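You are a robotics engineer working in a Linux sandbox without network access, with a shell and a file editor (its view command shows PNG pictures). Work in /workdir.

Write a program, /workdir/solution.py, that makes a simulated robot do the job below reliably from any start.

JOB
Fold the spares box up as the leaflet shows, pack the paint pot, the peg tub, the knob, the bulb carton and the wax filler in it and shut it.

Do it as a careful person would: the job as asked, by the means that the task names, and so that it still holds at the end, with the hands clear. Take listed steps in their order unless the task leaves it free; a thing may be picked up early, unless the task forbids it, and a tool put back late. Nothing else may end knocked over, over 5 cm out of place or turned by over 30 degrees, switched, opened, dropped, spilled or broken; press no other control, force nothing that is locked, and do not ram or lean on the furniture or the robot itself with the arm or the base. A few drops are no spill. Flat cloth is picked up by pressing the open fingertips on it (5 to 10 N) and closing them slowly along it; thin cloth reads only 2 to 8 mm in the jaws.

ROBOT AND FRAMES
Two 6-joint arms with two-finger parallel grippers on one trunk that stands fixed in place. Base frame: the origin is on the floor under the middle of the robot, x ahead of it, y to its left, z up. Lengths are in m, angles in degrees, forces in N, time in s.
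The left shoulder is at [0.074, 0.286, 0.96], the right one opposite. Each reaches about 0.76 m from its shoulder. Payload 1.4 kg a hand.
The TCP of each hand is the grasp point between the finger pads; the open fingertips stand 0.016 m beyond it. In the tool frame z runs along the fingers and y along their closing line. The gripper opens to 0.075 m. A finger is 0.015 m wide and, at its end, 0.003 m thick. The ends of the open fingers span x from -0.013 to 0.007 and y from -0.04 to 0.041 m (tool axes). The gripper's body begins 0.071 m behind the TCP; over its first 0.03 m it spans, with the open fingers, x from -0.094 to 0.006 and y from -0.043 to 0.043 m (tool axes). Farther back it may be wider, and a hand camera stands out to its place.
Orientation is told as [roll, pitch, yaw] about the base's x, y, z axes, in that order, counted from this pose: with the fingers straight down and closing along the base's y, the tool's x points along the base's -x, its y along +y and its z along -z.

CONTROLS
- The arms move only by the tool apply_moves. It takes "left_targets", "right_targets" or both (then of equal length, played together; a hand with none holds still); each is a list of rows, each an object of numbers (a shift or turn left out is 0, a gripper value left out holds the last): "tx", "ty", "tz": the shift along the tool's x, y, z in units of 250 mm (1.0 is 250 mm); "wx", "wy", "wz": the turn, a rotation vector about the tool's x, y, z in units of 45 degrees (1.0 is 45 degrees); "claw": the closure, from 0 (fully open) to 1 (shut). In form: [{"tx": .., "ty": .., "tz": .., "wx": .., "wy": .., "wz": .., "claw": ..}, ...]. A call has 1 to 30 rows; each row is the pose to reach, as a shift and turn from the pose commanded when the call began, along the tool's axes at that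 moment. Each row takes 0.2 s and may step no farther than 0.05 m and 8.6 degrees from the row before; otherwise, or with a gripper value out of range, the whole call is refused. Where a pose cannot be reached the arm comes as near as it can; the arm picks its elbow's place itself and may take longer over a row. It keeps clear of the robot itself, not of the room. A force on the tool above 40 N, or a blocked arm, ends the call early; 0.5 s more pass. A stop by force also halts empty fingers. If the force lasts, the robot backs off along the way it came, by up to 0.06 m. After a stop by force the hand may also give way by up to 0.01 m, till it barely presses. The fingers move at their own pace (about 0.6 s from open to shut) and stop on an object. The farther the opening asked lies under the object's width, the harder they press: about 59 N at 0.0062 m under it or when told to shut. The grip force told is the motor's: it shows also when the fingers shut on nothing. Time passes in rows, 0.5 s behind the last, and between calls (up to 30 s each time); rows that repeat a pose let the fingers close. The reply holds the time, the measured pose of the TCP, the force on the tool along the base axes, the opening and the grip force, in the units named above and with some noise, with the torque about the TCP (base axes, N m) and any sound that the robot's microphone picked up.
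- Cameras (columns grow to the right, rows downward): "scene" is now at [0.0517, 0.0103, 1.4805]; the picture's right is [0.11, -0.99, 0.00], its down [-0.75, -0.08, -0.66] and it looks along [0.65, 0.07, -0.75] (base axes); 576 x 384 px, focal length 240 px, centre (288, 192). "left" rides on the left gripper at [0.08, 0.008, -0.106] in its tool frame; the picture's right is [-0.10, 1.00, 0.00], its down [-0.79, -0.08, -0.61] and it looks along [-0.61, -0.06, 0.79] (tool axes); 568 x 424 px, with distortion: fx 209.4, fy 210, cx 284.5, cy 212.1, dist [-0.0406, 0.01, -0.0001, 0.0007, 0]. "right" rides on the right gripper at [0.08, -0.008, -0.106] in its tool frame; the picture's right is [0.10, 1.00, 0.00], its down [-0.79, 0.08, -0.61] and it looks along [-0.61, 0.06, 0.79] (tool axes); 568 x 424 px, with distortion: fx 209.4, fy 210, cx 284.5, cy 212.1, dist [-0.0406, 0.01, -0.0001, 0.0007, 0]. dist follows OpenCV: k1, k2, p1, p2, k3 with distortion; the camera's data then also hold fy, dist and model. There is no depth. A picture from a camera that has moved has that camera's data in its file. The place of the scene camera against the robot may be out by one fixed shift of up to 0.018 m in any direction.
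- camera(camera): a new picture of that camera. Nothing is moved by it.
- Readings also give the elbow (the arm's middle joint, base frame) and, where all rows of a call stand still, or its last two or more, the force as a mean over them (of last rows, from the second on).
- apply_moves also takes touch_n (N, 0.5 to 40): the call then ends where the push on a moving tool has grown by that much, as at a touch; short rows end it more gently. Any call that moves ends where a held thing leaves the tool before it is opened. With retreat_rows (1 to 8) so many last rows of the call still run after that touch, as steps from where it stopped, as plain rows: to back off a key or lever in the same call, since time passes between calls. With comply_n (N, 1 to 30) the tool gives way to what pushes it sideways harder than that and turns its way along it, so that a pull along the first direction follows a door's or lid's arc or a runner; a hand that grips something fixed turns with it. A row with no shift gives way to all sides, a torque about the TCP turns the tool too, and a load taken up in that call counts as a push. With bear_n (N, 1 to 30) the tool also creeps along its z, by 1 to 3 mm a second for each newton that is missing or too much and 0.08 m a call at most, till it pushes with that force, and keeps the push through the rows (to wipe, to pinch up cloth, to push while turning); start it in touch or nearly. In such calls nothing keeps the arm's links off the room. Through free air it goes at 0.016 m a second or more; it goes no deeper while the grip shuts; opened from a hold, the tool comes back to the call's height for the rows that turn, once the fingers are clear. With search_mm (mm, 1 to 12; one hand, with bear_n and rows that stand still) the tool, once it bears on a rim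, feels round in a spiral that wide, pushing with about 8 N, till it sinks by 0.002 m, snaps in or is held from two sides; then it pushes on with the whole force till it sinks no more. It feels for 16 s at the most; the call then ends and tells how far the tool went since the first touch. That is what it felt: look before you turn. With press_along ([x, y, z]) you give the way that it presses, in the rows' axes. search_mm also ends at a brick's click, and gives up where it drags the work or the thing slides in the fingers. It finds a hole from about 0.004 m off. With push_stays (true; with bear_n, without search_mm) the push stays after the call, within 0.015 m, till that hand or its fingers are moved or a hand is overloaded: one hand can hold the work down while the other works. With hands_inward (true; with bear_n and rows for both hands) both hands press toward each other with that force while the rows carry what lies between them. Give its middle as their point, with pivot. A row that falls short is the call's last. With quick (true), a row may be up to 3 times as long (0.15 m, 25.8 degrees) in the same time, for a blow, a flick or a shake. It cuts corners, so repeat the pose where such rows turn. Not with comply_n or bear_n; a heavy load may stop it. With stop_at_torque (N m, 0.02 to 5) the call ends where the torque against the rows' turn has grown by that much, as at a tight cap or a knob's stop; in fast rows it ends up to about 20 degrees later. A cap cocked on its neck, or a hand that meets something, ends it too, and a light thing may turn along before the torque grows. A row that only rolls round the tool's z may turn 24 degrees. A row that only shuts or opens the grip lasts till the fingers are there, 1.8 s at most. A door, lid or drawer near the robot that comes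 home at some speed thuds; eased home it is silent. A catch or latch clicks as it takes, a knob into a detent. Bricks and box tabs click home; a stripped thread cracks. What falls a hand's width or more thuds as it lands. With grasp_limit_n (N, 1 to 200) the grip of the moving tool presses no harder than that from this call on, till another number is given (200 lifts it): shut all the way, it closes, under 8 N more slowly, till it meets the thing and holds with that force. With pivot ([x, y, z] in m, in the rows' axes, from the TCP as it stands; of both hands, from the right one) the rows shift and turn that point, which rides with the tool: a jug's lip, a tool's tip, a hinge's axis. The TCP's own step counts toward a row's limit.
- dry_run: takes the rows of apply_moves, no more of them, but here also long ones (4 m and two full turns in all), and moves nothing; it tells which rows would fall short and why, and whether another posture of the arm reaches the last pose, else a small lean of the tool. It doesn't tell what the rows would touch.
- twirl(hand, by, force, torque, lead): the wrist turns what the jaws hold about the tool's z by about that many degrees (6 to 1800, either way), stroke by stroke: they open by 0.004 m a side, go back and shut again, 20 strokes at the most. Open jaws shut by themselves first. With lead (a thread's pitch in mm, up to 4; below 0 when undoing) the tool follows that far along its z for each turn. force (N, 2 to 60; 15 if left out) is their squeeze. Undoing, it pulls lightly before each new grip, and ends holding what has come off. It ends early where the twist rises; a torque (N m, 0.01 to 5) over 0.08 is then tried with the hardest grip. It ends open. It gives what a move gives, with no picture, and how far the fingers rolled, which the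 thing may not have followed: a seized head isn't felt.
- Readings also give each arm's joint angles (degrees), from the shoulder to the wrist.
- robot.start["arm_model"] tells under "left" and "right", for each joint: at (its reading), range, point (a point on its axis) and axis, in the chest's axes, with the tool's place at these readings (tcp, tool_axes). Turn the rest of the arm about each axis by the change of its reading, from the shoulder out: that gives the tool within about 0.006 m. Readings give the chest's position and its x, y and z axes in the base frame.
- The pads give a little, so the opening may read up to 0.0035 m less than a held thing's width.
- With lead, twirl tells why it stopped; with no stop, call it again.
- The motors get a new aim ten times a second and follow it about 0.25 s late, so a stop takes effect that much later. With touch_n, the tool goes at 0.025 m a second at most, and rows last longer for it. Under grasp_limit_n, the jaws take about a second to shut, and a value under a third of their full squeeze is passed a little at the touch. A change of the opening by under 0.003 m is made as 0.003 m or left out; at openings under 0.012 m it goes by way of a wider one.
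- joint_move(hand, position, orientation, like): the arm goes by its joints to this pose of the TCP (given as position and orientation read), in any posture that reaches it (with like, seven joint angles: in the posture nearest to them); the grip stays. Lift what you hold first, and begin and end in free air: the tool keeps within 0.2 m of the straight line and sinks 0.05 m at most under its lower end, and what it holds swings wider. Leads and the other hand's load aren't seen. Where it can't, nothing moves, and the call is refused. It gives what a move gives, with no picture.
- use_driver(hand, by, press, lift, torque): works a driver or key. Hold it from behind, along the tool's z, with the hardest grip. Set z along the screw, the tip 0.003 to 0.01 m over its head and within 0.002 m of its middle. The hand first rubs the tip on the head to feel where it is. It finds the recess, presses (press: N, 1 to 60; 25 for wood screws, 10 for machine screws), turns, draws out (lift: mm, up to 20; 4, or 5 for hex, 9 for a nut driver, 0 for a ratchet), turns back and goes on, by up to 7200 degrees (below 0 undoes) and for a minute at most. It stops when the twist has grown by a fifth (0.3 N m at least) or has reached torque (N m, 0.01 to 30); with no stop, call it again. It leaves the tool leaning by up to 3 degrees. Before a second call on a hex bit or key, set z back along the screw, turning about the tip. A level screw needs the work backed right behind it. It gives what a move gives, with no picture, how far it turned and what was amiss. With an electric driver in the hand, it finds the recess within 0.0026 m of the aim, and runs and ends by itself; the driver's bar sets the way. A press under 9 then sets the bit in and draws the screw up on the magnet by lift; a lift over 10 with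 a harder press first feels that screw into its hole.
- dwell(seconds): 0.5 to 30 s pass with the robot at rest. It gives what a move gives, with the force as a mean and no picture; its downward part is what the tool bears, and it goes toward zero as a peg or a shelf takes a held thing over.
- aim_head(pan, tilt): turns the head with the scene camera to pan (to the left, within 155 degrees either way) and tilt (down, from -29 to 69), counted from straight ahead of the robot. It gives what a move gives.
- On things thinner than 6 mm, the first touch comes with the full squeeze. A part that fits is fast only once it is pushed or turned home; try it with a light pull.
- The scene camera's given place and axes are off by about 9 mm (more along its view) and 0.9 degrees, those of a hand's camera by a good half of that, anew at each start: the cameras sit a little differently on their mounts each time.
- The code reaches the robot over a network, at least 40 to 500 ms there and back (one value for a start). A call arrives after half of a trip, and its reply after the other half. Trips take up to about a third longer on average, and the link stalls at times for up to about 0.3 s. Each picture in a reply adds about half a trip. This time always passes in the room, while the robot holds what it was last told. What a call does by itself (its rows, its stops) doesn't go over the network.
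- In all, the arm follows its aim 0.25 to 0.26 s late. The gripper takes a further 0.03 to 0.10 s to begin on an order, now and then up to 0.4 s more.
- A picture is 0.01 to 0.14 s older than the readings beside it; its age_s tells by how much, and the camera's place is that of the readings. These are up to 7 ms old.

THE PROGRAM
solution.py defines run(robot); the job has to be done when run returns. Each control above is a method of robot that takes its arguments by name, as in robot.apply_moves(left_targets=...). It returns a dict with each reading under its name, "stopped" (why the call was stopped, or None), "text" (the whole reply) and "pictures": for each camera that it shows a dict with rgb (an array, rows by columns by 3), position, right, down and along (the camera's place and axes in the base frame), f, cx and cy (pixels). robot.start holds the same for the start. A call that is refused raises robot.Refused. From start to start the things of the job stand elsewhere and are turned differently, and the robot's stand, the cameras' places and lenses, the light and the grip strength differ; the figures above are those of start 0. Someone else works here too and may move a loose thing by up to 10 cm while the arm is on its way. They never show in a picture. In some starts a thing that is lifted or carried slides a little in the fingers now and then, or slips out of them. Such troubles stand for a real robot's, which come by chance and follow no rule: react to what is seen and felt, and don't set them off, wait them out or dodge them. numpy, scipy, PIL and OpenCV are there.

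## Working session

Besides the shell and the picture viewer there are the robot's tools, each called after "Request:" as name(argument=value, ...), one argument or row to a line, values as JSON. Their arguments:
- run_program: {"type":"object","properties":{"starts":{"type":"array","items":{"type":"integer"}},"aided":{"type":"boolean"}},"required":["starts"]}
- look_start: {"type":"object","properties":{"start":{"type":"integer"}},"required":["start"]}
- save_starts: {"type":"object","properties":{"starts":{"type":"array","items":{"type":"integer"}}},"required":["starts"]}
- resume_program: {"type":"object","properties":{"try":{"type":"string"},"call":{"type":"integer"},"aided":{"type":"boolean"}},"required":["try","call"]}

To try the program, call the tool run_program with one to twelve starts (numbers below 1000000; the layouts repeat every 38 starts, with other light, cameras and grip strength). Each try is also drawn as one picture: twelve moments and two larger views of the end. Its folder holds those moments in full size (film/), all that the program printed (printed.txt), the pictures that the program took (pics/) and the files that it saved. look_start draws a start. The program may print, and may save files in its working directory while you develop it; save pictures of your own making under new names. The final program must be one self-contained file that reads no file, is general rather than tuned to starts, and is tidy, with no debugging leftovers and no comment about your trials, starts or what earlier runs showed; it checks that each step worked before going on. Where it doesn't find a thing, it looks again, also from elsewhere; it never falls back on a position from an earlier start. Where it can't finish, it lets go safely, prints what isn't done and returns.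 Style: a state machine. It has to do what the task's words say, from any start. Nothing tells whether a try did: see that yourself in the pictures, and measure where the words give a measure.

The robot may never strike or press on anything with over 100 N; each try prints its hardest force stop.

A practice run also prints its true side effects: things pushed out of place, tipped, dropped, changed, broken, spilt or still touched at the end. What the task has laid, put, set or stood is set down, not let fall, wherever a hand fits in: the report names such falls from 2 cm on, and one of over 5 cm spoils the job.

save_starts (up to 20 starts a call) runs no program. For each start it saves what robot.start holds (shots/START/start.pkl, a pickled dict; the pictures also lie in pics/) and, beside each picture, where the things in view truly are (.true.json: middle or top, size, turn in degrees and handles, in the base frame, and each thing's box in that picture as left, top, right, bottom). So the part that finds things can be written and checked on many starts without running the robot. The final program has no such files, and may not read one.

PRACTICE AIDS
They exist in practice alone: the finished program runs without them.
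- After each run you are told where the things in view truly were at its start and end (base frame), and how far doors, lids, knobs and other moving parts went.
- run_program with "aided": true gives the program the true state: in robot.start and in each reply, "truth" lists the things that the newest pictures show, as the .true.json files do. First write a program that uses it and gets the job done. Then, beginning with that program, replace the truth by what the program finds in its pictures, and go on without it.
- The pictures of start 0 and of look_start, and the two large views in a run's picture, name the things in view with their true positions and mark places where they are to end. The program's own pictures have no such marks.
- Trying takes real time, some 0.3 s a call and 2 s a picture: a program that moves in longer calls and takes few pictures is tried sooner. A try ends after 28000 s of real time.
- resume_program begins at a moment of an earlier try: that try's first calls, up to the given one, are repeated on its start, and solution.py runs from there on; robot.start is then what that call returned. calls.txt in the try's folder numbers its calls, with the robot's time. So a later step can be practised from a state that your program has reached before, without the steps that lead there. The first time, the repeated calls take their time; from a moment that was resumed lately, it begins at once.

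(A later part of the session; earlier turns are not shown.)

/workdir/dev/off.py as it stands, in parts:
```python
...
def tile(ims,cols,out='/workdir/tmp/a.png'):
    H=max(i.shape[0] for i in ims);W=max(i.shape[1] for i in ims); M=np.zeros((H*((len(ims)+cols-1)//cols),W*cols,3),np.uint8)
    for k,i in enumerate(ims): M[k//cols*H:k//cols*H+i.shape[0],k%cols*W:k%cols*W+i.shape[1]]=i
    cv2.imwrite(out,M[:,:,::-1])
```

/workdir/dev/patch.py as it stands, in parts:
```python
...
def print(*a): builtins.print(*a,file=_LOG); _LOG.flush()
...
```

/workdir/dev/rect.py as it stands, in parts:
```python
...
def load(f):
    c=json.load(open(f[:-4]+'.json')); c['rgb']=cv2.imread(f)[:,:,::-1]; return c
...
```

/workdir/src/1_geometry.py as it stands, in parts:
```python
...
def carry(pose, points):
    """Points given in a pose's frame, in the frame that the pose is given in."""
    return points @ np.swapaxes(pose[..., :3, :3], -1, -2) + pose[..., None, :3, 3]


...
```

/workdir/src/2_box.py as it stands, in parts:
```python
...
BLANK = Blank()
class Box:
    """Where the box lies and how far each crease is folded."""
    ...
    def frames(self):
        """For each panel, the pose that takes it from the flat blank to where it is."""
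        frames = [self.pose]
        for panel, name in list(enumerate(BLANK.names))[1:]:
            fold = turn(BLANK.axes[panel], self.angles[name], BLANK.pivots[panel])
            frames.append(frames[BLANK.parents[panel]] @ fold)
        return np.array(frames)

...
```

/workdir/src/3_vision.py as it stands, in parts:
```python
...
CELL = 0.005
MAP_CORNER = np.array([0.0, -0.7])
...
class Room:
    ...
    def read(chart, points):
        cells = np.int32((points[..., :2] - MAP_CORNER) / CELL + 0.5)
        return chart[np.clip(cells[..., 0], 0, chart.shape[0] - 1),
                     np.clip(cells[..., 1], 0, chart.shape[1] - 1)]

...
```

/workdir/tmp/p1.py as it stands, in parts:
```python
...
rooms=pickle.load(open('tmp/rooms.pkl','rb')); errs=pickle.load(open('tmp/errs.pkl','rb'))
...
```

```bash
cd /workdir; dev/lg 078 | cut -c1-170
```

```text
--- runs/078_start14
== lid flap #465 t=587 (0.361 0.018 59.0) {'pitch': 38, 'lean': 0, 'along': 0.035}
 look #469 (0.362 0.019 59.2) err -1 0 -0.3  WT=80 IW=99(-4) FW=90 RFE=90(-6) RS=89 LFE=90(-4) RBE=82 
 inspect #493 (0.365 0.014 59.3) err -2 -1 0.4  WT=79(-11) TK=69(-6) LBE=81(-4) 
  choose left lid wing room 28 [ 0.37  0.08 30.  ] 38 0 0.035
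 look #496 (0.365 0.014 59.4) err 1 2 0.3  RFE=90(-5) 
 inspect #505 (0.372 0.077 30.2) err -1 -1 -0.2  RFE=90(-6) 
== left lid wing #505 t=648 (0.370 0.077 30.0) {'pitch': 38, 'lean': 0, 'along': 0.035}
 look #513 (0.372 0.077 30.2) err -3 -1 -0.3   
 inspect #533 (0.376 0.082 29.7) err -3 -1 -0.1  RFE=90(-6) LW=87 
  choose right lid wing room 17 [ 3.58e-01 -1.00e-02  1.80e+01] 38 0 0.035
 inspect #545 (0.356 -0.003 18.2) err -1 0 -0.0  WT=79(-6) RFE=90(-6) 
== right lid wing #545 t=712 (0.355 -0.003 18.2) {'pitch': 38, 'lean': 0, 'along': 0.035}
 look #549 (0.356 -0.004 18.2) err -1 3 -0.5  LBE=81(+5) 
 inspect #573 (0.358 -0.002 18.1) err -2 -0 -0.2  WT=78(-8) LFE=90(-6) 
== back wall #573 t=758 (0.356 -0.002 17.9) {'side': 1, 'pitch': 20, 'lean': 20, 'along': 0.04}
 inspect #605 (0.364 -0.003 16.7) err -12 -6 0.3  WT=78(-11) IW=101(-10) FW=90(+14) RFE=90(+11) RBE=85(-9) LBE=85(-17) RW=86(+4) 
== pack #605 t=800
  wax filler R room 20 worth 60 head 0 tilt 30 0 (0.533 -0.231 85.1) -> (-0.011 -0.060 0.0)
  find wax filler 2 -1 err -1 -3 3, -1 
 look #616 (0.364 -0.003 16.7) err -5 0 0.3  FW=90(+8) LBE=85(-7) BW=42(-5) 
 inspect #626 (0.364 -0.003 16.7) err -14 -6 0.4  WT=78(-12) IW=101(-12) FW=90(+18) RBE=85(-13) LBE=85(-24) 
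== pack #626 t=826
  knob R room 18 worth 52 head 45 tilt 20 -9 (0.639 -0.211 5.6) -> (0.048 -0.060 0.0)
  find knob 2 -1 err -1 -1 4, -0 
 look #637 (0.364 -0.003 16.7) err -7 -1 0.4  BW=42(-6) 
 inspect #647 (0.364 -0.003 16.8) err -16 -6 0.1  WT=78(-12) IW=101(-13) FW=90(+19) RBE=85(+8) 
== pack #647 t=852
  bulb carton R room 20 worth 55 head -180 tilt 10 10 (0.606 -0.292 99.7) -> (-0.006 0.055 0.0)
  find bulb carton 2 -1 err -1 0 4, -3 
 inspect #668 (0.364 -0.003 16.8) err -15 -6 0.2  WT=78(-11) IW=101(-13) FW=90(+19) RBE=85(+9) LBE=85(-25) 
== pack #668 t=882
  paint pot R room 16 worth 38 head -15 tilt 45 0 (0.725 -0.210 26.2) -> (0.033 -0.005 90.0)
  find paint pot 2 -1 err 1 1 2, -0 
 look #679 (0.364 -0.003 16.7) err -7 4 -0.0  IW=101(-7) 
 inspect #689 (0.364 -0.003 16.8) err -13 -6 0.0  WT=78(-9) IW=101(-12) FW=90(+15) LBE=85(-24) 
== pack #689 t=910
  peg tub R room 20 worth 56 head -15 tilt 38 0 (0.689 -0.286 13.7) -> (-0.005 -0.006 30.0)
  find peg tub 2 -1 err -1 1 1, 0 
 look #700 (0.364 -0.003 16.7) err -8 1 -0.3  FW=90(+11) LS=89(+6) 
 inspect #710 (0.364 -0.003 16.8) err -15 -5 -0.0  WT=78(-10) IW=101(-12) FW=90(+17) LBE=85(-26) 
  choose room 24 [ 0.458  0.08  36.   ] 1 25 20
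 look #713 (0.364 -0.003 16.7) err -2 -1 -0.6  RFE=90(-6) 
  #720 jaws let_go:3 R lag[2 0 4] g25 F[-5 -3  0] (0.462 0.079 36.1)  
 inspect #726 (0.462 0.079 36.0) err -2 -1 -0.3  RFE=90(-6) 
== lid #726 t=960 (0.460 0.078 35.7) {'side': 1, 'pitch': 25, 'lean': 20}
 look #730 (0.461 0.079 36.3) err -2 -0 -0.4  LW=87(+8) 
  #734 grip take:95 R lag[ 1 -2  4] g9 F[0 0 1]   
 look #736 (0.461 0.079 36.3) err -4 -4 -0.8  LW=87(+8) 
  #738 move push_lid:51 L lag[2 5 0] g0 F[-4  0  0] (0.463 0.078 35.2)  
  #742 push lever:90 L lag[ 2  6 -8] g0 F[-3  0 -1]   LBE=87
  #744 push lever:90 L lag[ 2  7 -8] g0 F[1 1 0]   LID=2 RBE=88
  #750 push lever:90 L lag[ 5  7 -6] g0 F[ 0  3 -1]   LID=5
  #752 push lever:90 L lag[ 5 10 -8] g0 F[2 4 0] (0.466 0.075 34.4)  LBE=89
  #754 push lever:90 L lag[ 4  4 -3] g0 F[1 0 0]   LID=7 RBE=90
  #756 push lever:90 L lag[ 8  3 -2] g0 F[1 1 0]   LID=13
  #758 push lever:90 L lag[13  2  2] g0 F[2 2 0]   LID=19
  #760 push lever:90 L lag[13  2  3] g0 F[3 1 0]   LID=26
  #762 push lever:90 L lag[14 -1  5] g0 F[2 0 0]   LID=34
  #764 push lever:90 L lag[17 -2  8] g0 F[3 3 0]   TK=63
  #766 push lever:90 L lag[21 -4 10] g0 F[2 0 1]   TK=58
  #768 push lever:90 L lag[22 -6 11] g0 F[0 1 1]   TK=50 LID=38
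  #771 move shut_lid:68 L lag[0 0 1] g0 F[0 0 0] (0.464 0.075 35.2)  TK=56 LID=20 RBE=87 LBE=86
  #773 move shut_lid:70 L lag[-1  0 -2] g0 F[ 2  0 -1]   LID=18
  #788 move push_lid:51 L lag[1 3 2] g0 F[-1  1  0] (0.467 0.072 32.4)  
  #790 push lever:90 L lag[ 4  3 -2] g0 F[2 0 0]   LID=20 BW=58
  #792 push lever:90 L lag[ 3  4 -2] g0 F[1 0 0] (0.469 0.069 31.6)  BW=63
  #794 push lever:90 L lag[ 4  4 -3] g0 F[0 1 0] (0.470 0.065 30.8)  LBE=88 BW=68
  #796 push lever:90 L lag[ 4  4 -3] g0 F[1 0 0]   LID=23 BW=72
  #798 push lever:90 L lag[ 3  2 -2] g0 F[1 0 0]   BW=77
  #800 push lever:90 L lag[ 5  1 -1] g0 F[1 1 0]   LID=26 BW=82
  #802 push lever:90 L lag[5 0 0] g0 F[0 0 0]   BW=87
  #804 push lever:90 L lag[6 0 2] g0 F[0 0 1]   LID=31 LBE=90 BW=90
  #806 push lever:90 L lag[ 9 -1  4] g0 F[1 1 1]   LID=38
  #808 push lever:90 L lag[10 -2  7] g0 F[1 0 1]   LID=46
  #810 push lever:90 L lag[10 -4  9] g0 F[0 1 1]   LID=54
  #812 push lever:90 L lag[10 -5 10] g0 F[1 0 2]   LID=58
  #814 push lever:90 L lag[11 -6 11] g0 F[0 0 1]   LID=60
 look #818 (0.473 0.065 31.2) err -9 18 -0.5   
  #820 move tuck_flap:92 R lag[2 2 6] g38 F[0 0 1]   TK=73 LID=65
  #826 move steer:0 R lag[-4  2  0] g38 F[-1 -1  1]   TK=79 LID=69
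  #828 move steer:0 R lag[-5  2  1] g38 F[-2 -1  1]   BW=87
  #830 move steer:0 R lag[-5  3  1] g38 F[-2 -1  0]   LID=72
  #832 move steer:0 R lag[-10   4   1] g38 F[-3 -2  2]   TK=86 BW=85
  #834 move steer:0 R lag[-14   3  -1] g38 F[-2 -1  1]   LID=75
  #836 move steer:0 R lag[-17   2  -2] g38 F[-3 -1  1] (0.475 0.065 31.9)  
  #838 move steer:0 R lag[-19   1  -3] g38 F[-4 -2  1]   TK=91
  #840 move steer:0 R lag[-22   0  -2] g38 F[-3 -2  1]   LID=78
  #842 move steer:0 R lag[-24  -2  -5] g38 F[-5 -2  2] (0.478 0.066 32.5)  
  #844 move steer:0 R lag[-27  -3  -6] g38 F[-4 -2  2]   
  #846 move steer:0 R lag[-29  -4  -8] g38 F[-3 -4  2] (0.480 0.068 33.0)  
  #848 move steer:0 R lag[-30  -4  -6] g38 F[-5 -5  2]   LID=82
  #850 move steer:0 R lag[-32  -5  -7] g38 F[-4 -4  2]   
  #852 move steer:0 R lag[-32  -5  -8] g38 F[-5 -4  2] (0.484 0.070 33.1)  
  #854 move steer:0 R lag[-33  -5 -10] g38 F[-7 -5  1]   
  #856 move steer:0 R lag[-31  -5  -5] g38 F[-3 -3  3]   LID=85
  #858 move steer:0 R lag[-32  -5  -7] g38 F[-6 -5  3]   LID=87
  #860 move steer:0 R lag[-33  -5  -7] g38 F[-4 -3  2]   
  #862 move steer:0 R lag[-32  -6  -7] g38 F[-4 -3  2]   
  #866 push press:71 R lag[22  6 19] g38 F[-1 -1  4]   TK=88 LID=92 BW=90
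  #871 move tuck_flap:2 R lag[ 0 -1 -5] g38 F[ 0  0 -1]   TK=85 BW=88
 inspect #876 (0.484 0.071 33.1) err -11 -0 -0.2  WT=78(+13) LID=94(-5) LW=88(-7) RW=88(-11) 
END #876 t=1075 cpu=30
```

View /workdir/runs/078_start14/film.png

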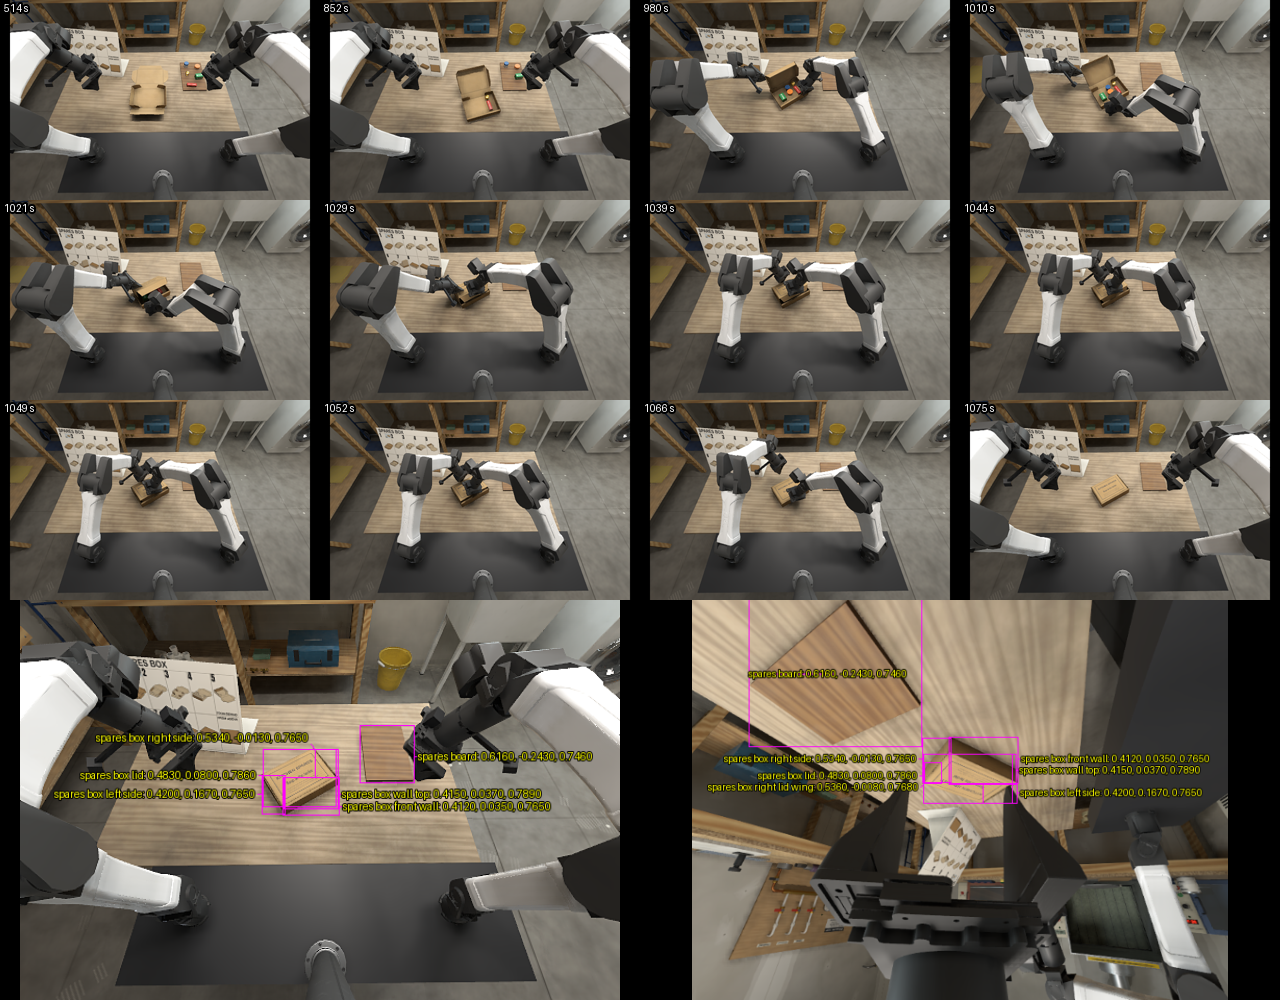

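```bash
cd /workdir; cp -r src tmp/src_078; cat dev/pic; ls runs/078_start14/film | head -20; tail -12 runs/078_start14/piclist.txt; ls runs/078_start14/pics | tail -8
```

```text
#!/usr/bin/env python3
"""dev/pic RUN calls(a-b,c) [cam] [mont args] -> montage of the pictures of those calls"""
import sys,glob,os,subprocess,shutil
d=sorted(glob.glob('/workdir/runs/'+sys.argv[1]+'*'))[0]; L=[l.split() for l in open(d+'/piclist.txt')]; F=[f for f in sorted(glob.glob(d+'/pics/*.png'),key=lambda f:int(os.path.basename(f).split('_')[0])) if '/000_' not in f][-len(L):]
R=[(int(p.split('-')[0]),int(p.split('-')[-1])) for p in sys.argv[2].split(',')]; a=sys.argv[3:]; cam=a.pop(0) if a and not a[0].startswith('-') else ''
out=[]; os.makedirs('/tmp/pp',exist_ok=True)
for (n,c),f in zip(L,F):
    if any(x<=int(n)<=y for x,y in R) and cam in c: out.append('/tmp/pp/c%s_%s.png'%(n,c)); shutil.copy(f,out[-1])
subprocess.run(['python3','/workdir/dev/mont.py']+out+a)
00_514s.png
01_852s.png
02_980s.png
03_1010s.png
04_1021s.png
05_1029s.png
06_1039s.png
07_1044s.png
08_1049s.png
09_1052s.png
10_1066s.png
11_1075s.png
854 scene
856 scene
858 scene
860 scene
862 scene
864 scene
866 scene
869 scene
871 scene
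874 scene
875 left
876 right
920_scene.json
920_scene.png
923_scene.json
923_scene.png
924_left.json
924_left.png
925_right.json
925_right.png
```

```bash
cd /workdir; cat dev/mont.py; grep -n "81[0-9]\|82[0-9]" runs/078_start14/piclist.txt; dev/pic 078 817-820,826,838,850,862,866,871,874 scene -c 3 -s 2.2 -k 150,60,330,210
```

```text
import sys, cv2, numpy as np
def mont(files,out,cols=3,scale=1.0,flip=True,crop=None):
    ims=[]
    for f in files:
        a=cv2.imread(f)
        if flip and 'scene' not in f and 'film' not in f: a=a[::-1,::-1]
        if crop and (('scene' in f)==(len(crop)>4)): a=a[crop[1]:crop[3],crop[0]:crop[2]]
        a=cv2.resize(a,None,fx=scale,fy=scale,interpolation=cv2.INTER_CUBIC if scale>1 else cv2.INTER_AREA)
        cv2.putText(a,f.split('/')[-1][:-4],(3,12),cv2.FONT_HERSHEY_SIMPLEX,0.45,(0,255,255),1)
        ims.append(a)
    H=max(i.shape[0] for i in ims);W=max(i.shape[1] for i in ims)
    rows=(len(ims)+cols-1)//cols
    M=np.zeros((H*rows,W*cols,3),np.uint8)
    for k,i in enumerate(ims): M[k//cols*H:k//cols*H+i.shape[0],k%cols*W:k%cols*W+i.shape[1]]=i
    cv2.imwrite(out,M)
if __name__=='__main__':
    import argparse
    ap=argparse.ArgumentParser();ap.add_argument('files',nargs='+');ap.add_argument('-o',default='/workdir/tmp/a.png');ap.add_argument('-c',type=int,default=3);ap.add_argument('-s',type=float,default=1);ap.add_argument('-k',default=None)
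    a=ap.parse_args();mont(a.files,a.o,a.c,a.s,crop=a.k and list(map(int,a.k.split(','))))
124:810 scene
125:812 scene
126:814 scene
127:816 scene
128:817 right
129:818 scene
130:820 scene
131:822 scene
132:824 scene
133:826 scene
134:828 scene
```

View /workdir/tmp/a.png

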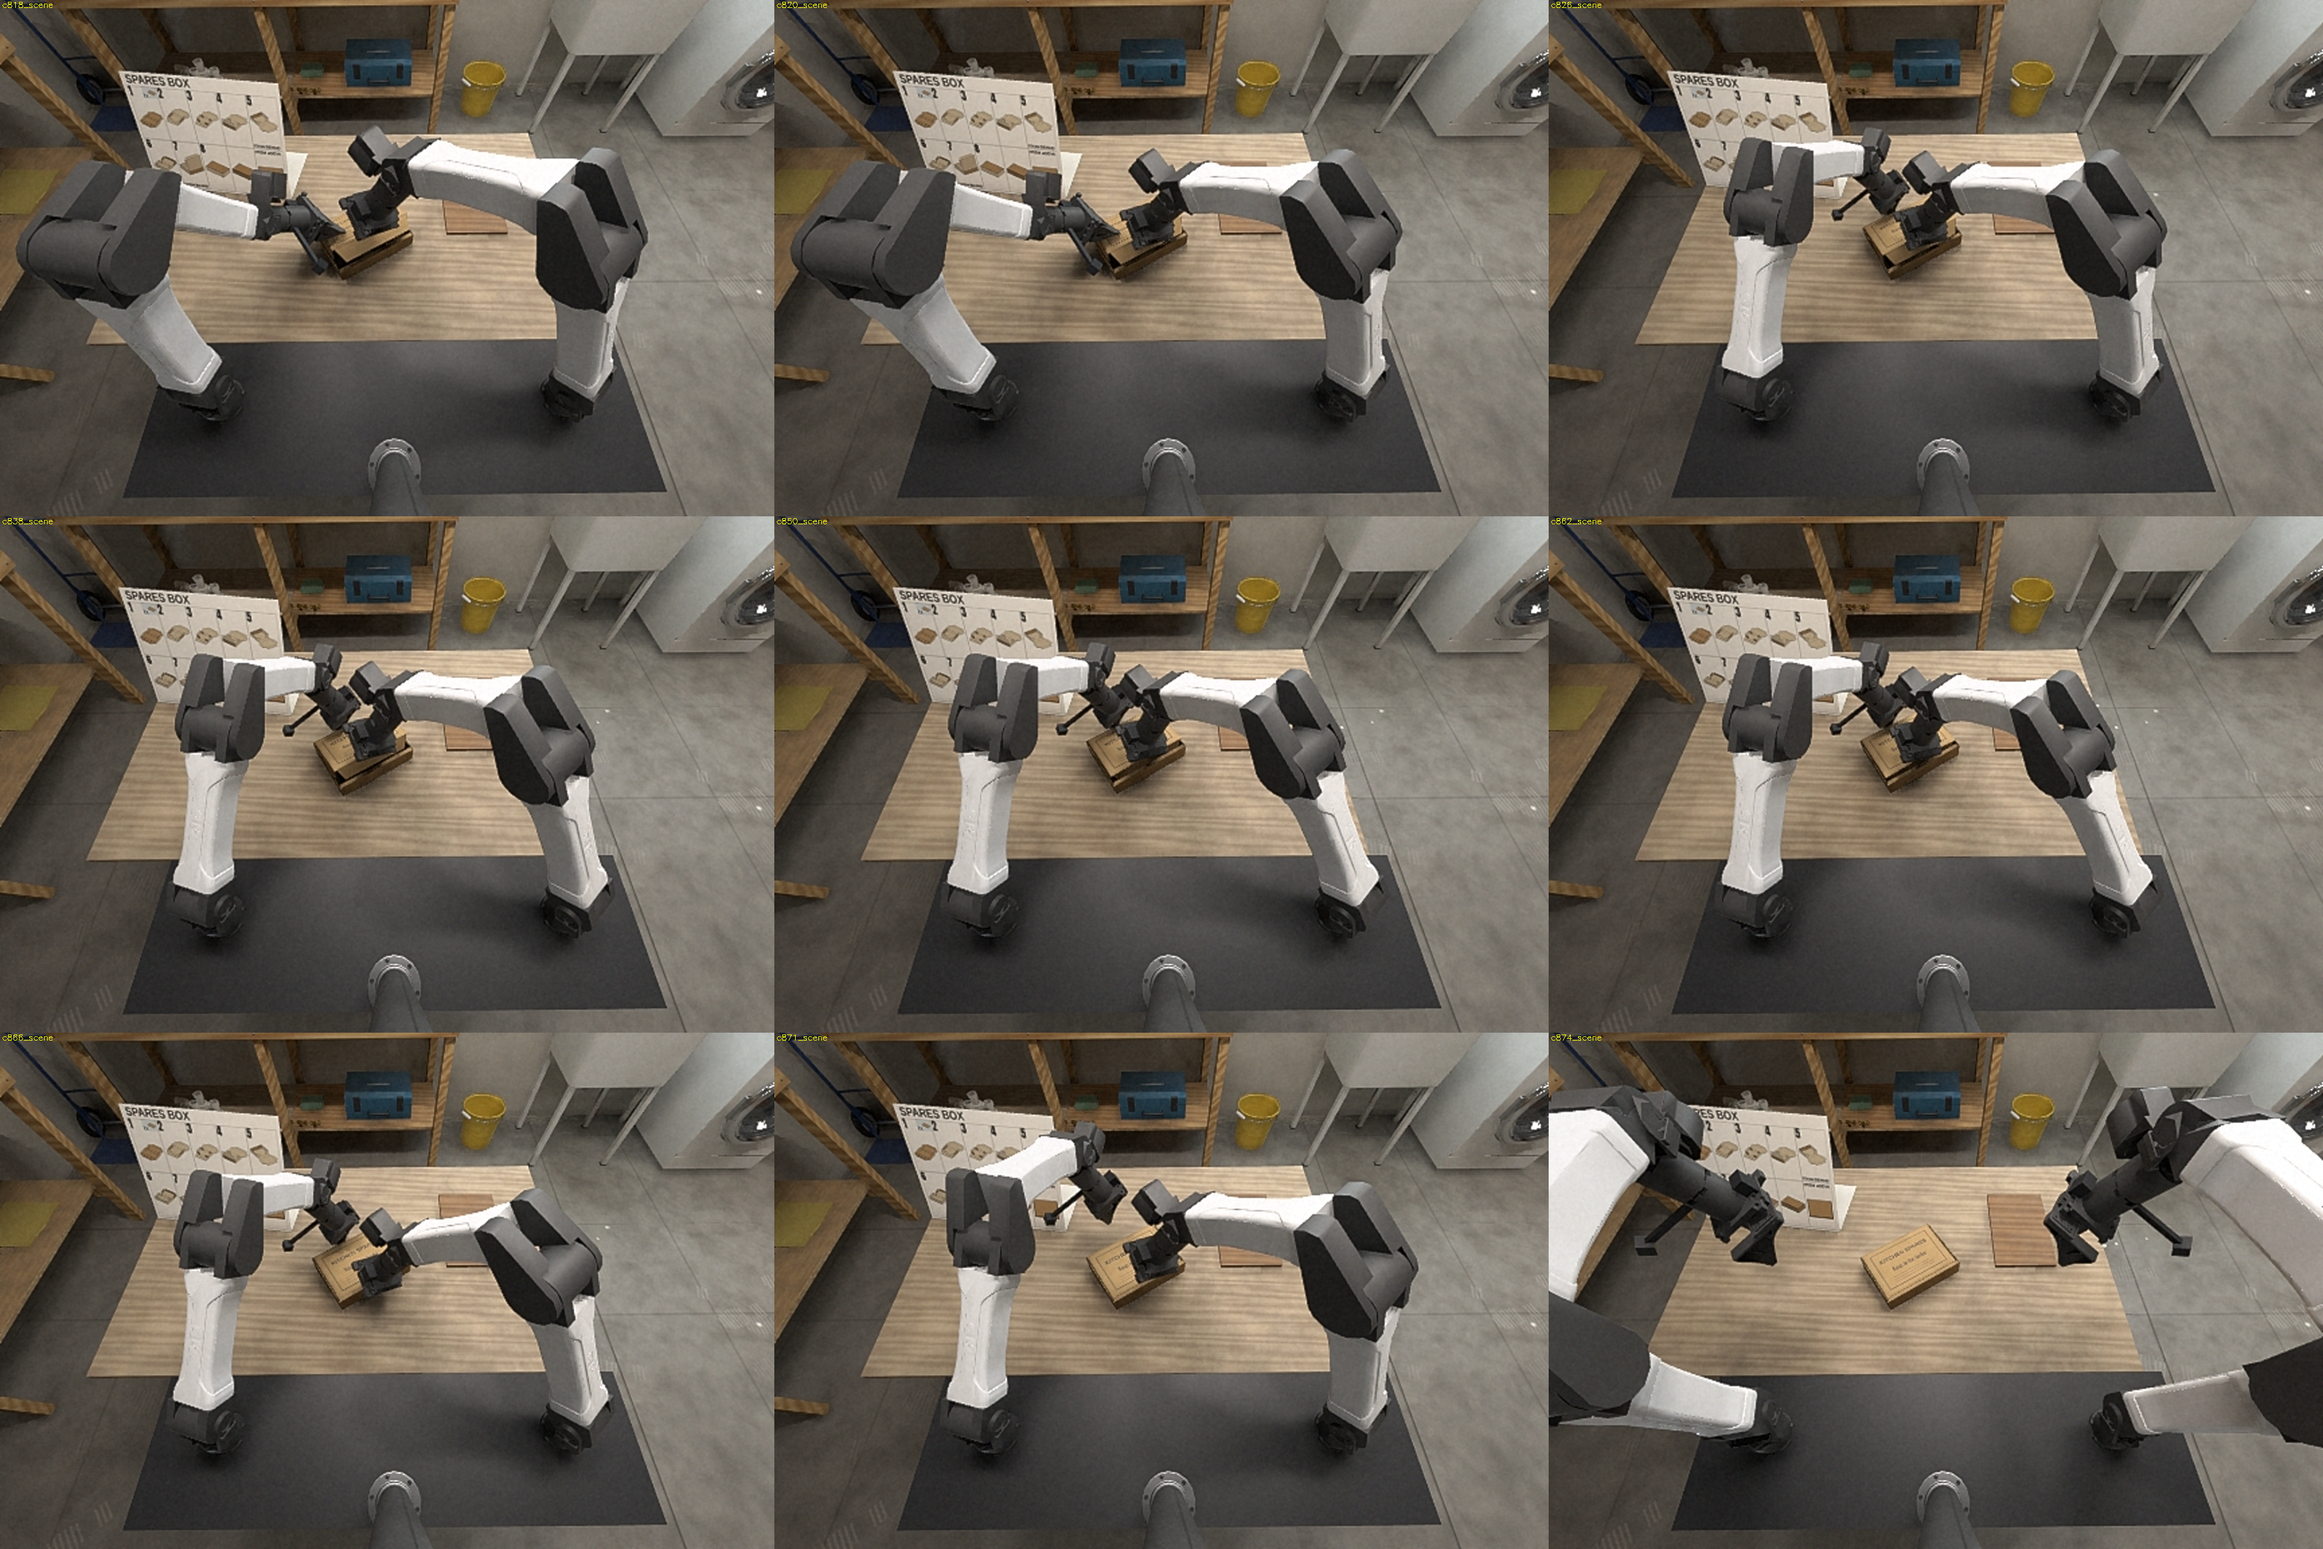

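```bash
cd /workdir; cat tmp/p1.py; cat dev/off.py; cat tmp/k2.py | head -40; python3 -c "
import pickle
R=pickle.load(open('tmp/rooms.pkl','rb')); print(type(R), list(R)[:3] if isinstance(R,dict) else len(R)); k=list(R)[0]; print(type(R[k]), [type(x) for x in R[k]] if isinstance(R[k],(tuple,list)) else R[k].keys())
I=pickle.load(open('tmp/items.pkl','rb')); print(I[0])
"
```

```text
exec(open('dev/off.py').read())
rooms=pickle.load(open('tmp/rooms.pkl','rb')); errs=pickle.load(open('tmp/errs.pkl','rb'))
AFTER={'left side':{'left side':79},'right side':{'right side':79},'front wall':{'front wall':40},'inner wall':{'front wall':90,'wall top':80,'inner wall':100,'left side':89,'right side':89},'back wall':{'back wall':42},'lid flap':{'lid flap':104}}
SH={'left side':'LS','right side':'RS','left front ear':'LFE','right front ear':'RFE','left back ear':'LBE','right back ear':'RBE','front wall':'FW','inner wall':'IW','back wall':'BW','lid flap':'TK','left lid wing':'LW','right lid wing':'RW'}
class Rg: camera_seats=Rig(type("R",(),dict(start=pickle.load(open("shots/0/start.pkl","rb"))))).camera_seats
def setup(k):
    rig=Rg(); rig.arms={s:Arm(s) for s in (1,-1)}
    for s in (1,-1): rig.arms[s].__dict__=errs[k][s]
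    room=Room.__new__(Room); room.__dict__=rooms[k][0]; return Planner(rig,room),Box(rooms[k][1])
def plan(k,steps=9,verbose=False):
    pl,box=setup(k); job=Job.__new__(Job); job.planner=pl; job.do=Rg(); out='%d: '%k
    for step in LEAFLET[:steps]:
        job.to_fold=list(step)
        while job.to_fold:
            job.do.box=box; room,place,style,n=job.best_fold(pl.places_for(box)); ok=''
            try:
                for it in range(4):
                    if distance_between(place,place_of(box.pose))<.003: break
                    box=box.changed(pose=placed(*pl.slide_hold(box,pl.slide_path(box,place))[-1][-1]))
            except Setback as e: ok='!'+str(e)[:12]
            if verbose: out+='\n %s %d %s %s %s'%(SH[n],round(room*1e3),np.int32(place*[100,100,1]),list((style or {}).values()),ok)
            elif room<.012 or ok: out+='%s %d%s, '%(SH[n],round(room*1e3),ok)
            box=box.changed(AFTER.get(n,{n:82}),placed(*place)); job.to_fold.remove(n)
    return out
if __name__=='__main__':
    from multiprocessing import Pool
    ks=[int(a) for a in sys.argv[1:] if a.isdigit()] or range(38); st=[int(a[1:]) for a in sys.argv[1:] if a[0]=='s']
    with Pool(2) as p: print('\n'.join(p.starmap(plan,[(k,st[0] if st else 9,'v' in sys.argv) for k in ks],1)))
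"""offline helpers: exec the program's source parts + load collected data"""
import glob, pickle, sys, time
for _f in sorted(glob.glob('/workdir/src/[0-9]*.py')): exec(compile(open(_f).read(),_f,'exec'))
np.set_printoptions(precision=4, suppress=True, linewidth=200)
RUNS={int(d.split('start')[1]):d for d in glob.glob('/workdir/runs/05[5-8]_*')}
def loadrun(d):
    out=pickle.load(open(d+'/data.pkl','rb')); fs=[f for f in sorted(glob.glob(d+'/pics/*.png')) if '000_' not in f]
    for o,f in zip(out,fs): o['pic']['rgb']=cv2.imread(f)[:,:,::-1]; o['file']=f
    return out
def told(d):
    T=shift(*(np.array(d['position'])-[0,0,.74])); T[:3,:3]=Rotation.from_matrix(np.array([d['right'],d['down'],d['along']]).T).as_matrix(); return T
def truebox(truth):
    b=next(t for t in truth if t['name']=='spares box'); return Box(placed(*b['centre'][:2],b['yaw']+90))
def tile(ims,cols,out='/workdir/tmp/a.png'):
    H=max(i.shape[0] for i in ims);W=max(i.shape[1] for i in ims); M=np.zeros((H*((len(ims)+cols-1)//cols),W*cols,3),np.uint8)
    for k,i in enumerate(ims): M[k//cols*H:k//cols*H+i.shape[0],k%cols*W:k%cols*W+i.shape[1]]=i
    cv2.imwrite(out,M[:,:,::-1])
exec(open('dev/off.py').read())
ims=[]; rooms={}
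for k in sorted(RUNS):
    D=loadrun(RUNS[k]); o=D[0]; t0=time.time()
    pic=Picture(o['pic'],told(o['pic'])); b=search_blank(pic); t1=time.time()
    b2,poses,inf=fit_box(b,[pic],np.r_[.02,.02,4,[1e-3]*14],[(.012,.015)],(.02,.02,.01,.006,.003,.003)); pic.pose=poses[0]; t2=time.time()
    ag=agreement(b2,[pic],poses).sum(1); room=Room(pic,b2)
    tb=truebox([t for o in D for t in o['truth']]); G=b2.pose@inv(tb.pose)
    T={t['name']:t for o in D for t in o['truth']}
    room.spares=carry(G,np.array([T[n]['centre'] for n in ('paint pot','peg tub','knob','bulb carton','wax filler')])-[0,0,.74]); rooms[k]=(room.__dict__,b2.pose)
    print(k,((place_of(b2.pose)-place_of(tb.pose))*[1e3,1e3,1]).round().astype(int),'%.2f'%(ag[0]/ag[1]),'%.3f'%(room.board.sum()*CELL**2),end=' | ' if k%4<3 else '\n')
    im=from_above(pic,pic.rgb).astype('u1'); 
    for m,c in ((room.board,(255,0,0)),(room.to_tall==0,(0,0,255)),(room.on_table>0,(0,255,0))): cv2.drawContours(im,cv2.findContours(m.astype('u1'),cv2.RETR_LIST,cv2.CHAIN_APPROX_NONE)[0],-1,c,1)
    ims.append(cv2.resize(im[::-1,::-1],None,fx=.85,fy=.85,interpolation=cv2.INTER_AREA))
print(t1-t0,t2-t1); tile(ims,7); pickle.dump(rooms,open('tmp/rooms.pkl','wb'))
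<class 'dict'> [0, 1, 2]
<class 'tuple'> [<class 'dict'>, <class 'numpy.ndarray'>]
(0, {'paint pot': array([[ 0.39916572,  0.91687879,  0.        ,  0.57029628],
       [-0.91687879,  0.39916572,  0.        , -0.20649476],
       [ 0.        ,  0.        ,  1.        ,  0.012     ],
       [ 0.        ,  0.        ,  0.        ,  1.        ]]), 'peg tub': array([[ 0.39916572,  0.91687879,  0.        ,  0.58408529],
       [-0.91687879,  0.39916572,  0.        , -0.29237179],
       [ 0.        ,  0.        ,  1.        ,  0.012     ],
       [ 0.        ,  0.        ,  0.        ,  1.        ]]), 'knob': array([[ 0.39916572,  0.91687879,  0.        ,  0.49062098],
       [-0.91687879,  0.39916572,  0.        , -0.24222776],
       [ 0.        ,  0.        ,  1.        ,  0.012     ],
       [ 0.        ,  0.        ,  0.        ,  1.        ]]), 'bulb carton': array([[ 0.52288594,  0.85240266,  0.        ,  0.49641951],
       [-0.85240266,  0.52288594,  0.        , -0.32917819],
       [ 0.        ,  0.        ,  1.        ,  0.012     ],
       [ 0.        ,  0.        ,  0.        ,  1.        ]]), 'wax filler': array([[ 0.31773553,  0.94817938,  0.        ,  0.40416632],
       [-0.94817938,  0.31773553,  0.        , -0.30202401],
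       [ 0.        ,  0.        ,  1.        ,  0.012     ],
       [ 0.        ,  0.        ,  0.        ,  1.        ]])}, [({'position': array([0.0327, 0.    , 1.4601]), 'right': array([ 4.e-04, -1.e+00,  0.e+00]), 'down': array([-8.832e-01, -4.000e-04, -4.689e-01]), 'along': array([ 4.689e-01,  2.000e-04, -8.832e-01]), 'f': 240.5, 'cx': 288.0, 'cy': 192.0, 'age_s': 0.052, 'rgb': array([[[ 87,  84,  79],
        [ 88,  85,  75],
        [ 82,  78,  70],
        ...,
        [168, 172, 172],
        [171, 175, 173],
        [176, 178, 175]],

       [[ 89,  88,  77],
        [ 86,  82,  74],
        [ 83,  79,  71],
        ...,
        [170, 173, 170],
        [172, 174, 171],
        [177, 179, 178]],

       [[ 92,  89,  80],
        [ 86,  82,  76],
        [ 84,  81,  75],
        ...,
        [172, 175, 172],
        [175, 179, 176],
        [175, 179, 175]],

       ...,

       [[ 55,  59,  55],
        [ 83,  84,  79],
        [ 85,  85,  82],
        ...,
        [ 48,  47,  47],
        [ 50,  49,  48],
        [ 51,  54,  51]],

       [[ 32,  34,  34],
        [ 41,  39,  38],
        [ 41,  39,  35],
        ...,
        [ 46,  45,  45],
        [ 50,  49,  48],
        [ 51,  51,  49]],

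       [[ 37,  38,  35],
        [ 33,  34,  31],
        [ 32,  33,  30],
        ...,
        [ 47,  50,  47],
        [ 49,  50,  49],
        [ 47,  50,  50]]], shape=(384, 576, 3), dtype=uint8)}, array([[ 1.35939905e-03, -8.83064954e-01,  4.69248804e-01,
         3.08084107e-02],
       [-9.99998970e-01, -1.41633643e-03,  2.31605479e-04,
         3.09005736e-04],
       [ 4.60091492e-04, -4.69248635e-01, -8.83065970e-01,
         7.30165439e-01],
       [ 0.00000000e+00,  0.00000000e+00,  0.00000000e+00,
         1.00000000e+00]]), array([0.27969506, 5.2853765 , 0.14749867], dtype=float32), array([[False, False, False, ..., False, False, False],
       [False, False, False, ..., False, False, False],
       [False, False, False, ..., False, False, False],
       ...,
       [False, False, False, ..., False, False, False],
       [False, False, False, ..., False, False, False],
       [False, False, False, ..., False, False, False]], shape=(384, 576))), ({'position': array([ 0.3955, -0.351 ,  0.9666]), 'right': array([ 0.023 ,  0.9997, -0.0136]), 'down': array([ 0.6688, -0.0053,  0.7433]), 'along': array([ 0.743 , -0.0262, -0.6687]), 'f': 209.4, 'cx': 284.5, 'cy': 212.1, 'fy': 210.0, 'dist': array([-0.0406,  0.01  , -0.0001,  0.0007,  0.    ]), 'model': 'radial', 'age_s': 0.023, 'rgb': array([[[119, 119, 112],
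        [120, 120, 113],
        [119, 119, 112],
        ...,
        [183, 166, 139],
        [183, 166, 139],
        [183, 166, 139]],

       [[120, 118, 112],
        [121, 120, 113],
        [120, 120, 113],
        ...,
        [184, 168, 139],
        [183, 168, 139],
        [182, 166, 138]],

       [[120, 118, 111],
        [121, 120, 113],
        [122, 121, 114],
        ...,
        [184, 168, 140],
        [184, 168, 140],
        [184, 168, 140]],

       ...,

       [[ 68,  66,  59],
        [ 68,  67,  60],
        [ 67,  66,  59],
        ...,
        [102,  80,  36],
        [117,  94,  46],
        [119,  95,  46]],

       [[ 66,  65,  58],
        [ 67,  66,  58],
        [ 65,  65,  58],
        ...,
        [ 89,  69,  29],
        [111,  88,  43],
        [123,  99,  50]],

       [[ 65,  63,  56],
        [ 66,  65,  58],
        [ 66,  65,  58],
        ...,
        [ 78,  58,  22],
        [ 96,  75,  33],
        [115,  91,  44]]], shape=(424, 568, 3), dtype=uint8)}, array([[ 0.01792393,  0.68212083,  0.73101977,  0.38916359],
       [ 0.99982996, -0.00905823, -0.01606259, -0.32634482],
       [-0.00433488,  0.73118337, -0.6821672 ,  0.23750626],
       [ 0.        ,  0.        ,  0.        ,  1.        ]]), array([0.28152776, 5.177472  , 0.13017958], dtype=float32), array([[False, False, False, ..., False, False, False],
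       [False, False, False, ..., False, False, False],
       [False, False, False, ..., False, False, False],
       ...,
       [False, False, False, ..., False, False, False],
       [False, False, False, ..., False, False, False],
       [False, False, False, ..., False, False, False]], shape=(424, 568))), ({'position': array([ 0.3918, -0.2851,  0.9636]), 'right': array([-0.1746,  0.9845, -0.0142]), 'down': array([0.6537, 0.1266, 0.7461]), 'along': array([ 0.7364,  0.1209, -0.6656]), 'f': 209.4, 'cx': 284.5, 'cy': 212.1, 'fy': 210.0, 'dist': array([-0.0406,  0.01  , -0.0001,  0.0007,  0.    ]), 'model': 'radial', 'age_s': 0.042, 'rgb': array([[[178, 165, 139],
        [177, 165, 138],
        [177, 164, 138],
        ...,
        [164, 148, 123],
        [162, 147, 122],
        [162, 146, 121]],

       [[180, 167, 140],
        [179, 166, 139],
        [179, 166, 139],
        ...,
        [163, 148, 122],
        [163, 148, 122],
        [165, 149, 124]],

       [[180, 167, 140],
        [180, 167, 140],
        [181, 167, 140],
        ...,
        [164, 149, 123],
        [164, 149, 123],
        [165, 150, 124]],

       ...,

       [[129, 128, 118],
        [128, 127, 118],
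        [127, 126, 117],
        ...,
        [212, 210, 197],
        [211, 210, 197],
        [211, 210, 197]],

       [[128, 127, 118],
        [127, 126, 117],
        [127, 127, 118],
        ...,
        [212, 210, 198],
        [211, 209, 196],
        [212, 209, 197]],

       [[127, 127, 117],
        [128, 128, 118],
        [130, 130, 120],
        ...,
        [211, 211, 197],
        [211, 210, 197],
        [213, 211, 198]]], shape=(424, 568, 3), dtype=uint8)}, array([[-0.17960209,  0.66796489,  0.72219526,  0.38521198],
       [ 0.98371026,  0.12759243,  0.12662664, -0.26141266],
       [-0.0075645 ,  0.73317329, -0.67999978,  0.23413607],
       [ 0.        ,  0.        ,  0.        ,  1.        ]]), array([0.28152776, 5.177472  , 0.13017958], dtype=float32), array([[False, False, False, ..., False, False, False],
       [False, False, False, ..., False, False, False],
       [False, False, False, ..., False, False, False],
       ...,
       [False, False, False, ..., False, False, False],
       [False, False, False, ..., False, False, False],
       [False, False, False, ..., False, False, False]], shape=(424, 568)))])
```

```bash
cd /workdir; cat > tmp/m1.py <<'E'
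exec(open('dev/off.py').read())
rooms=pickle.load(open('tmp/rooms.pkl','rb')); I=pickle.load(open('tmp/items.pkl','rb'))
I={it[0]:it[1] for it in I}
for k in rooms: rooms[k][0]['spares']=I[k]
pickle.dump(rooms,open('tmp/rooms.pkl','wb'))
def draw(k,boxes=()):
    r,P=rooms[k]; im=np.zeros(r['board'].shape+(3,),np.uint8); im[r['on_table']>0]=(200,185,150); im[r['board']]=(160,110,70); im[r['to_tall']==0]=(255,255,255)
    px=lambda p:np.int32((p[...,:2]-MAP_CORNER)[...,::-1]/CELL+.5)
    for b,c in [(Box(P),(120,60,0))]+list(boxes):
        for f,cs in zip(b.frames(),BLANK.corners): cv2.polylines(im,[px(carry(f,cs))],True,c)
    for n,p in r['spares'].items(): cv2.circle(im,tuple(px(p[:3,3])),4,(255,0,0),-1)
    for s in (1,-1): cv2.circle(im,tuple(px(np.array([.06,.3*s]))),15,(0,0,255),1)
    im[int(.177/CELL)]=(0,0,255)
    im=np.ascontiguousarray(im[:180,20:270][::-1,::-1]); cv2.putText(im,str(k),(3,14),0,.5,(255,255,0),1); return im
if __name__=='__main__': tile([cv2.resize(draw(k),None,fx=.9,fy=.9,interpolation=cv2.INTER_AREA) for k in range(38)],7)
E
python3 tmp/m1.py
```

```text
(no output)
```

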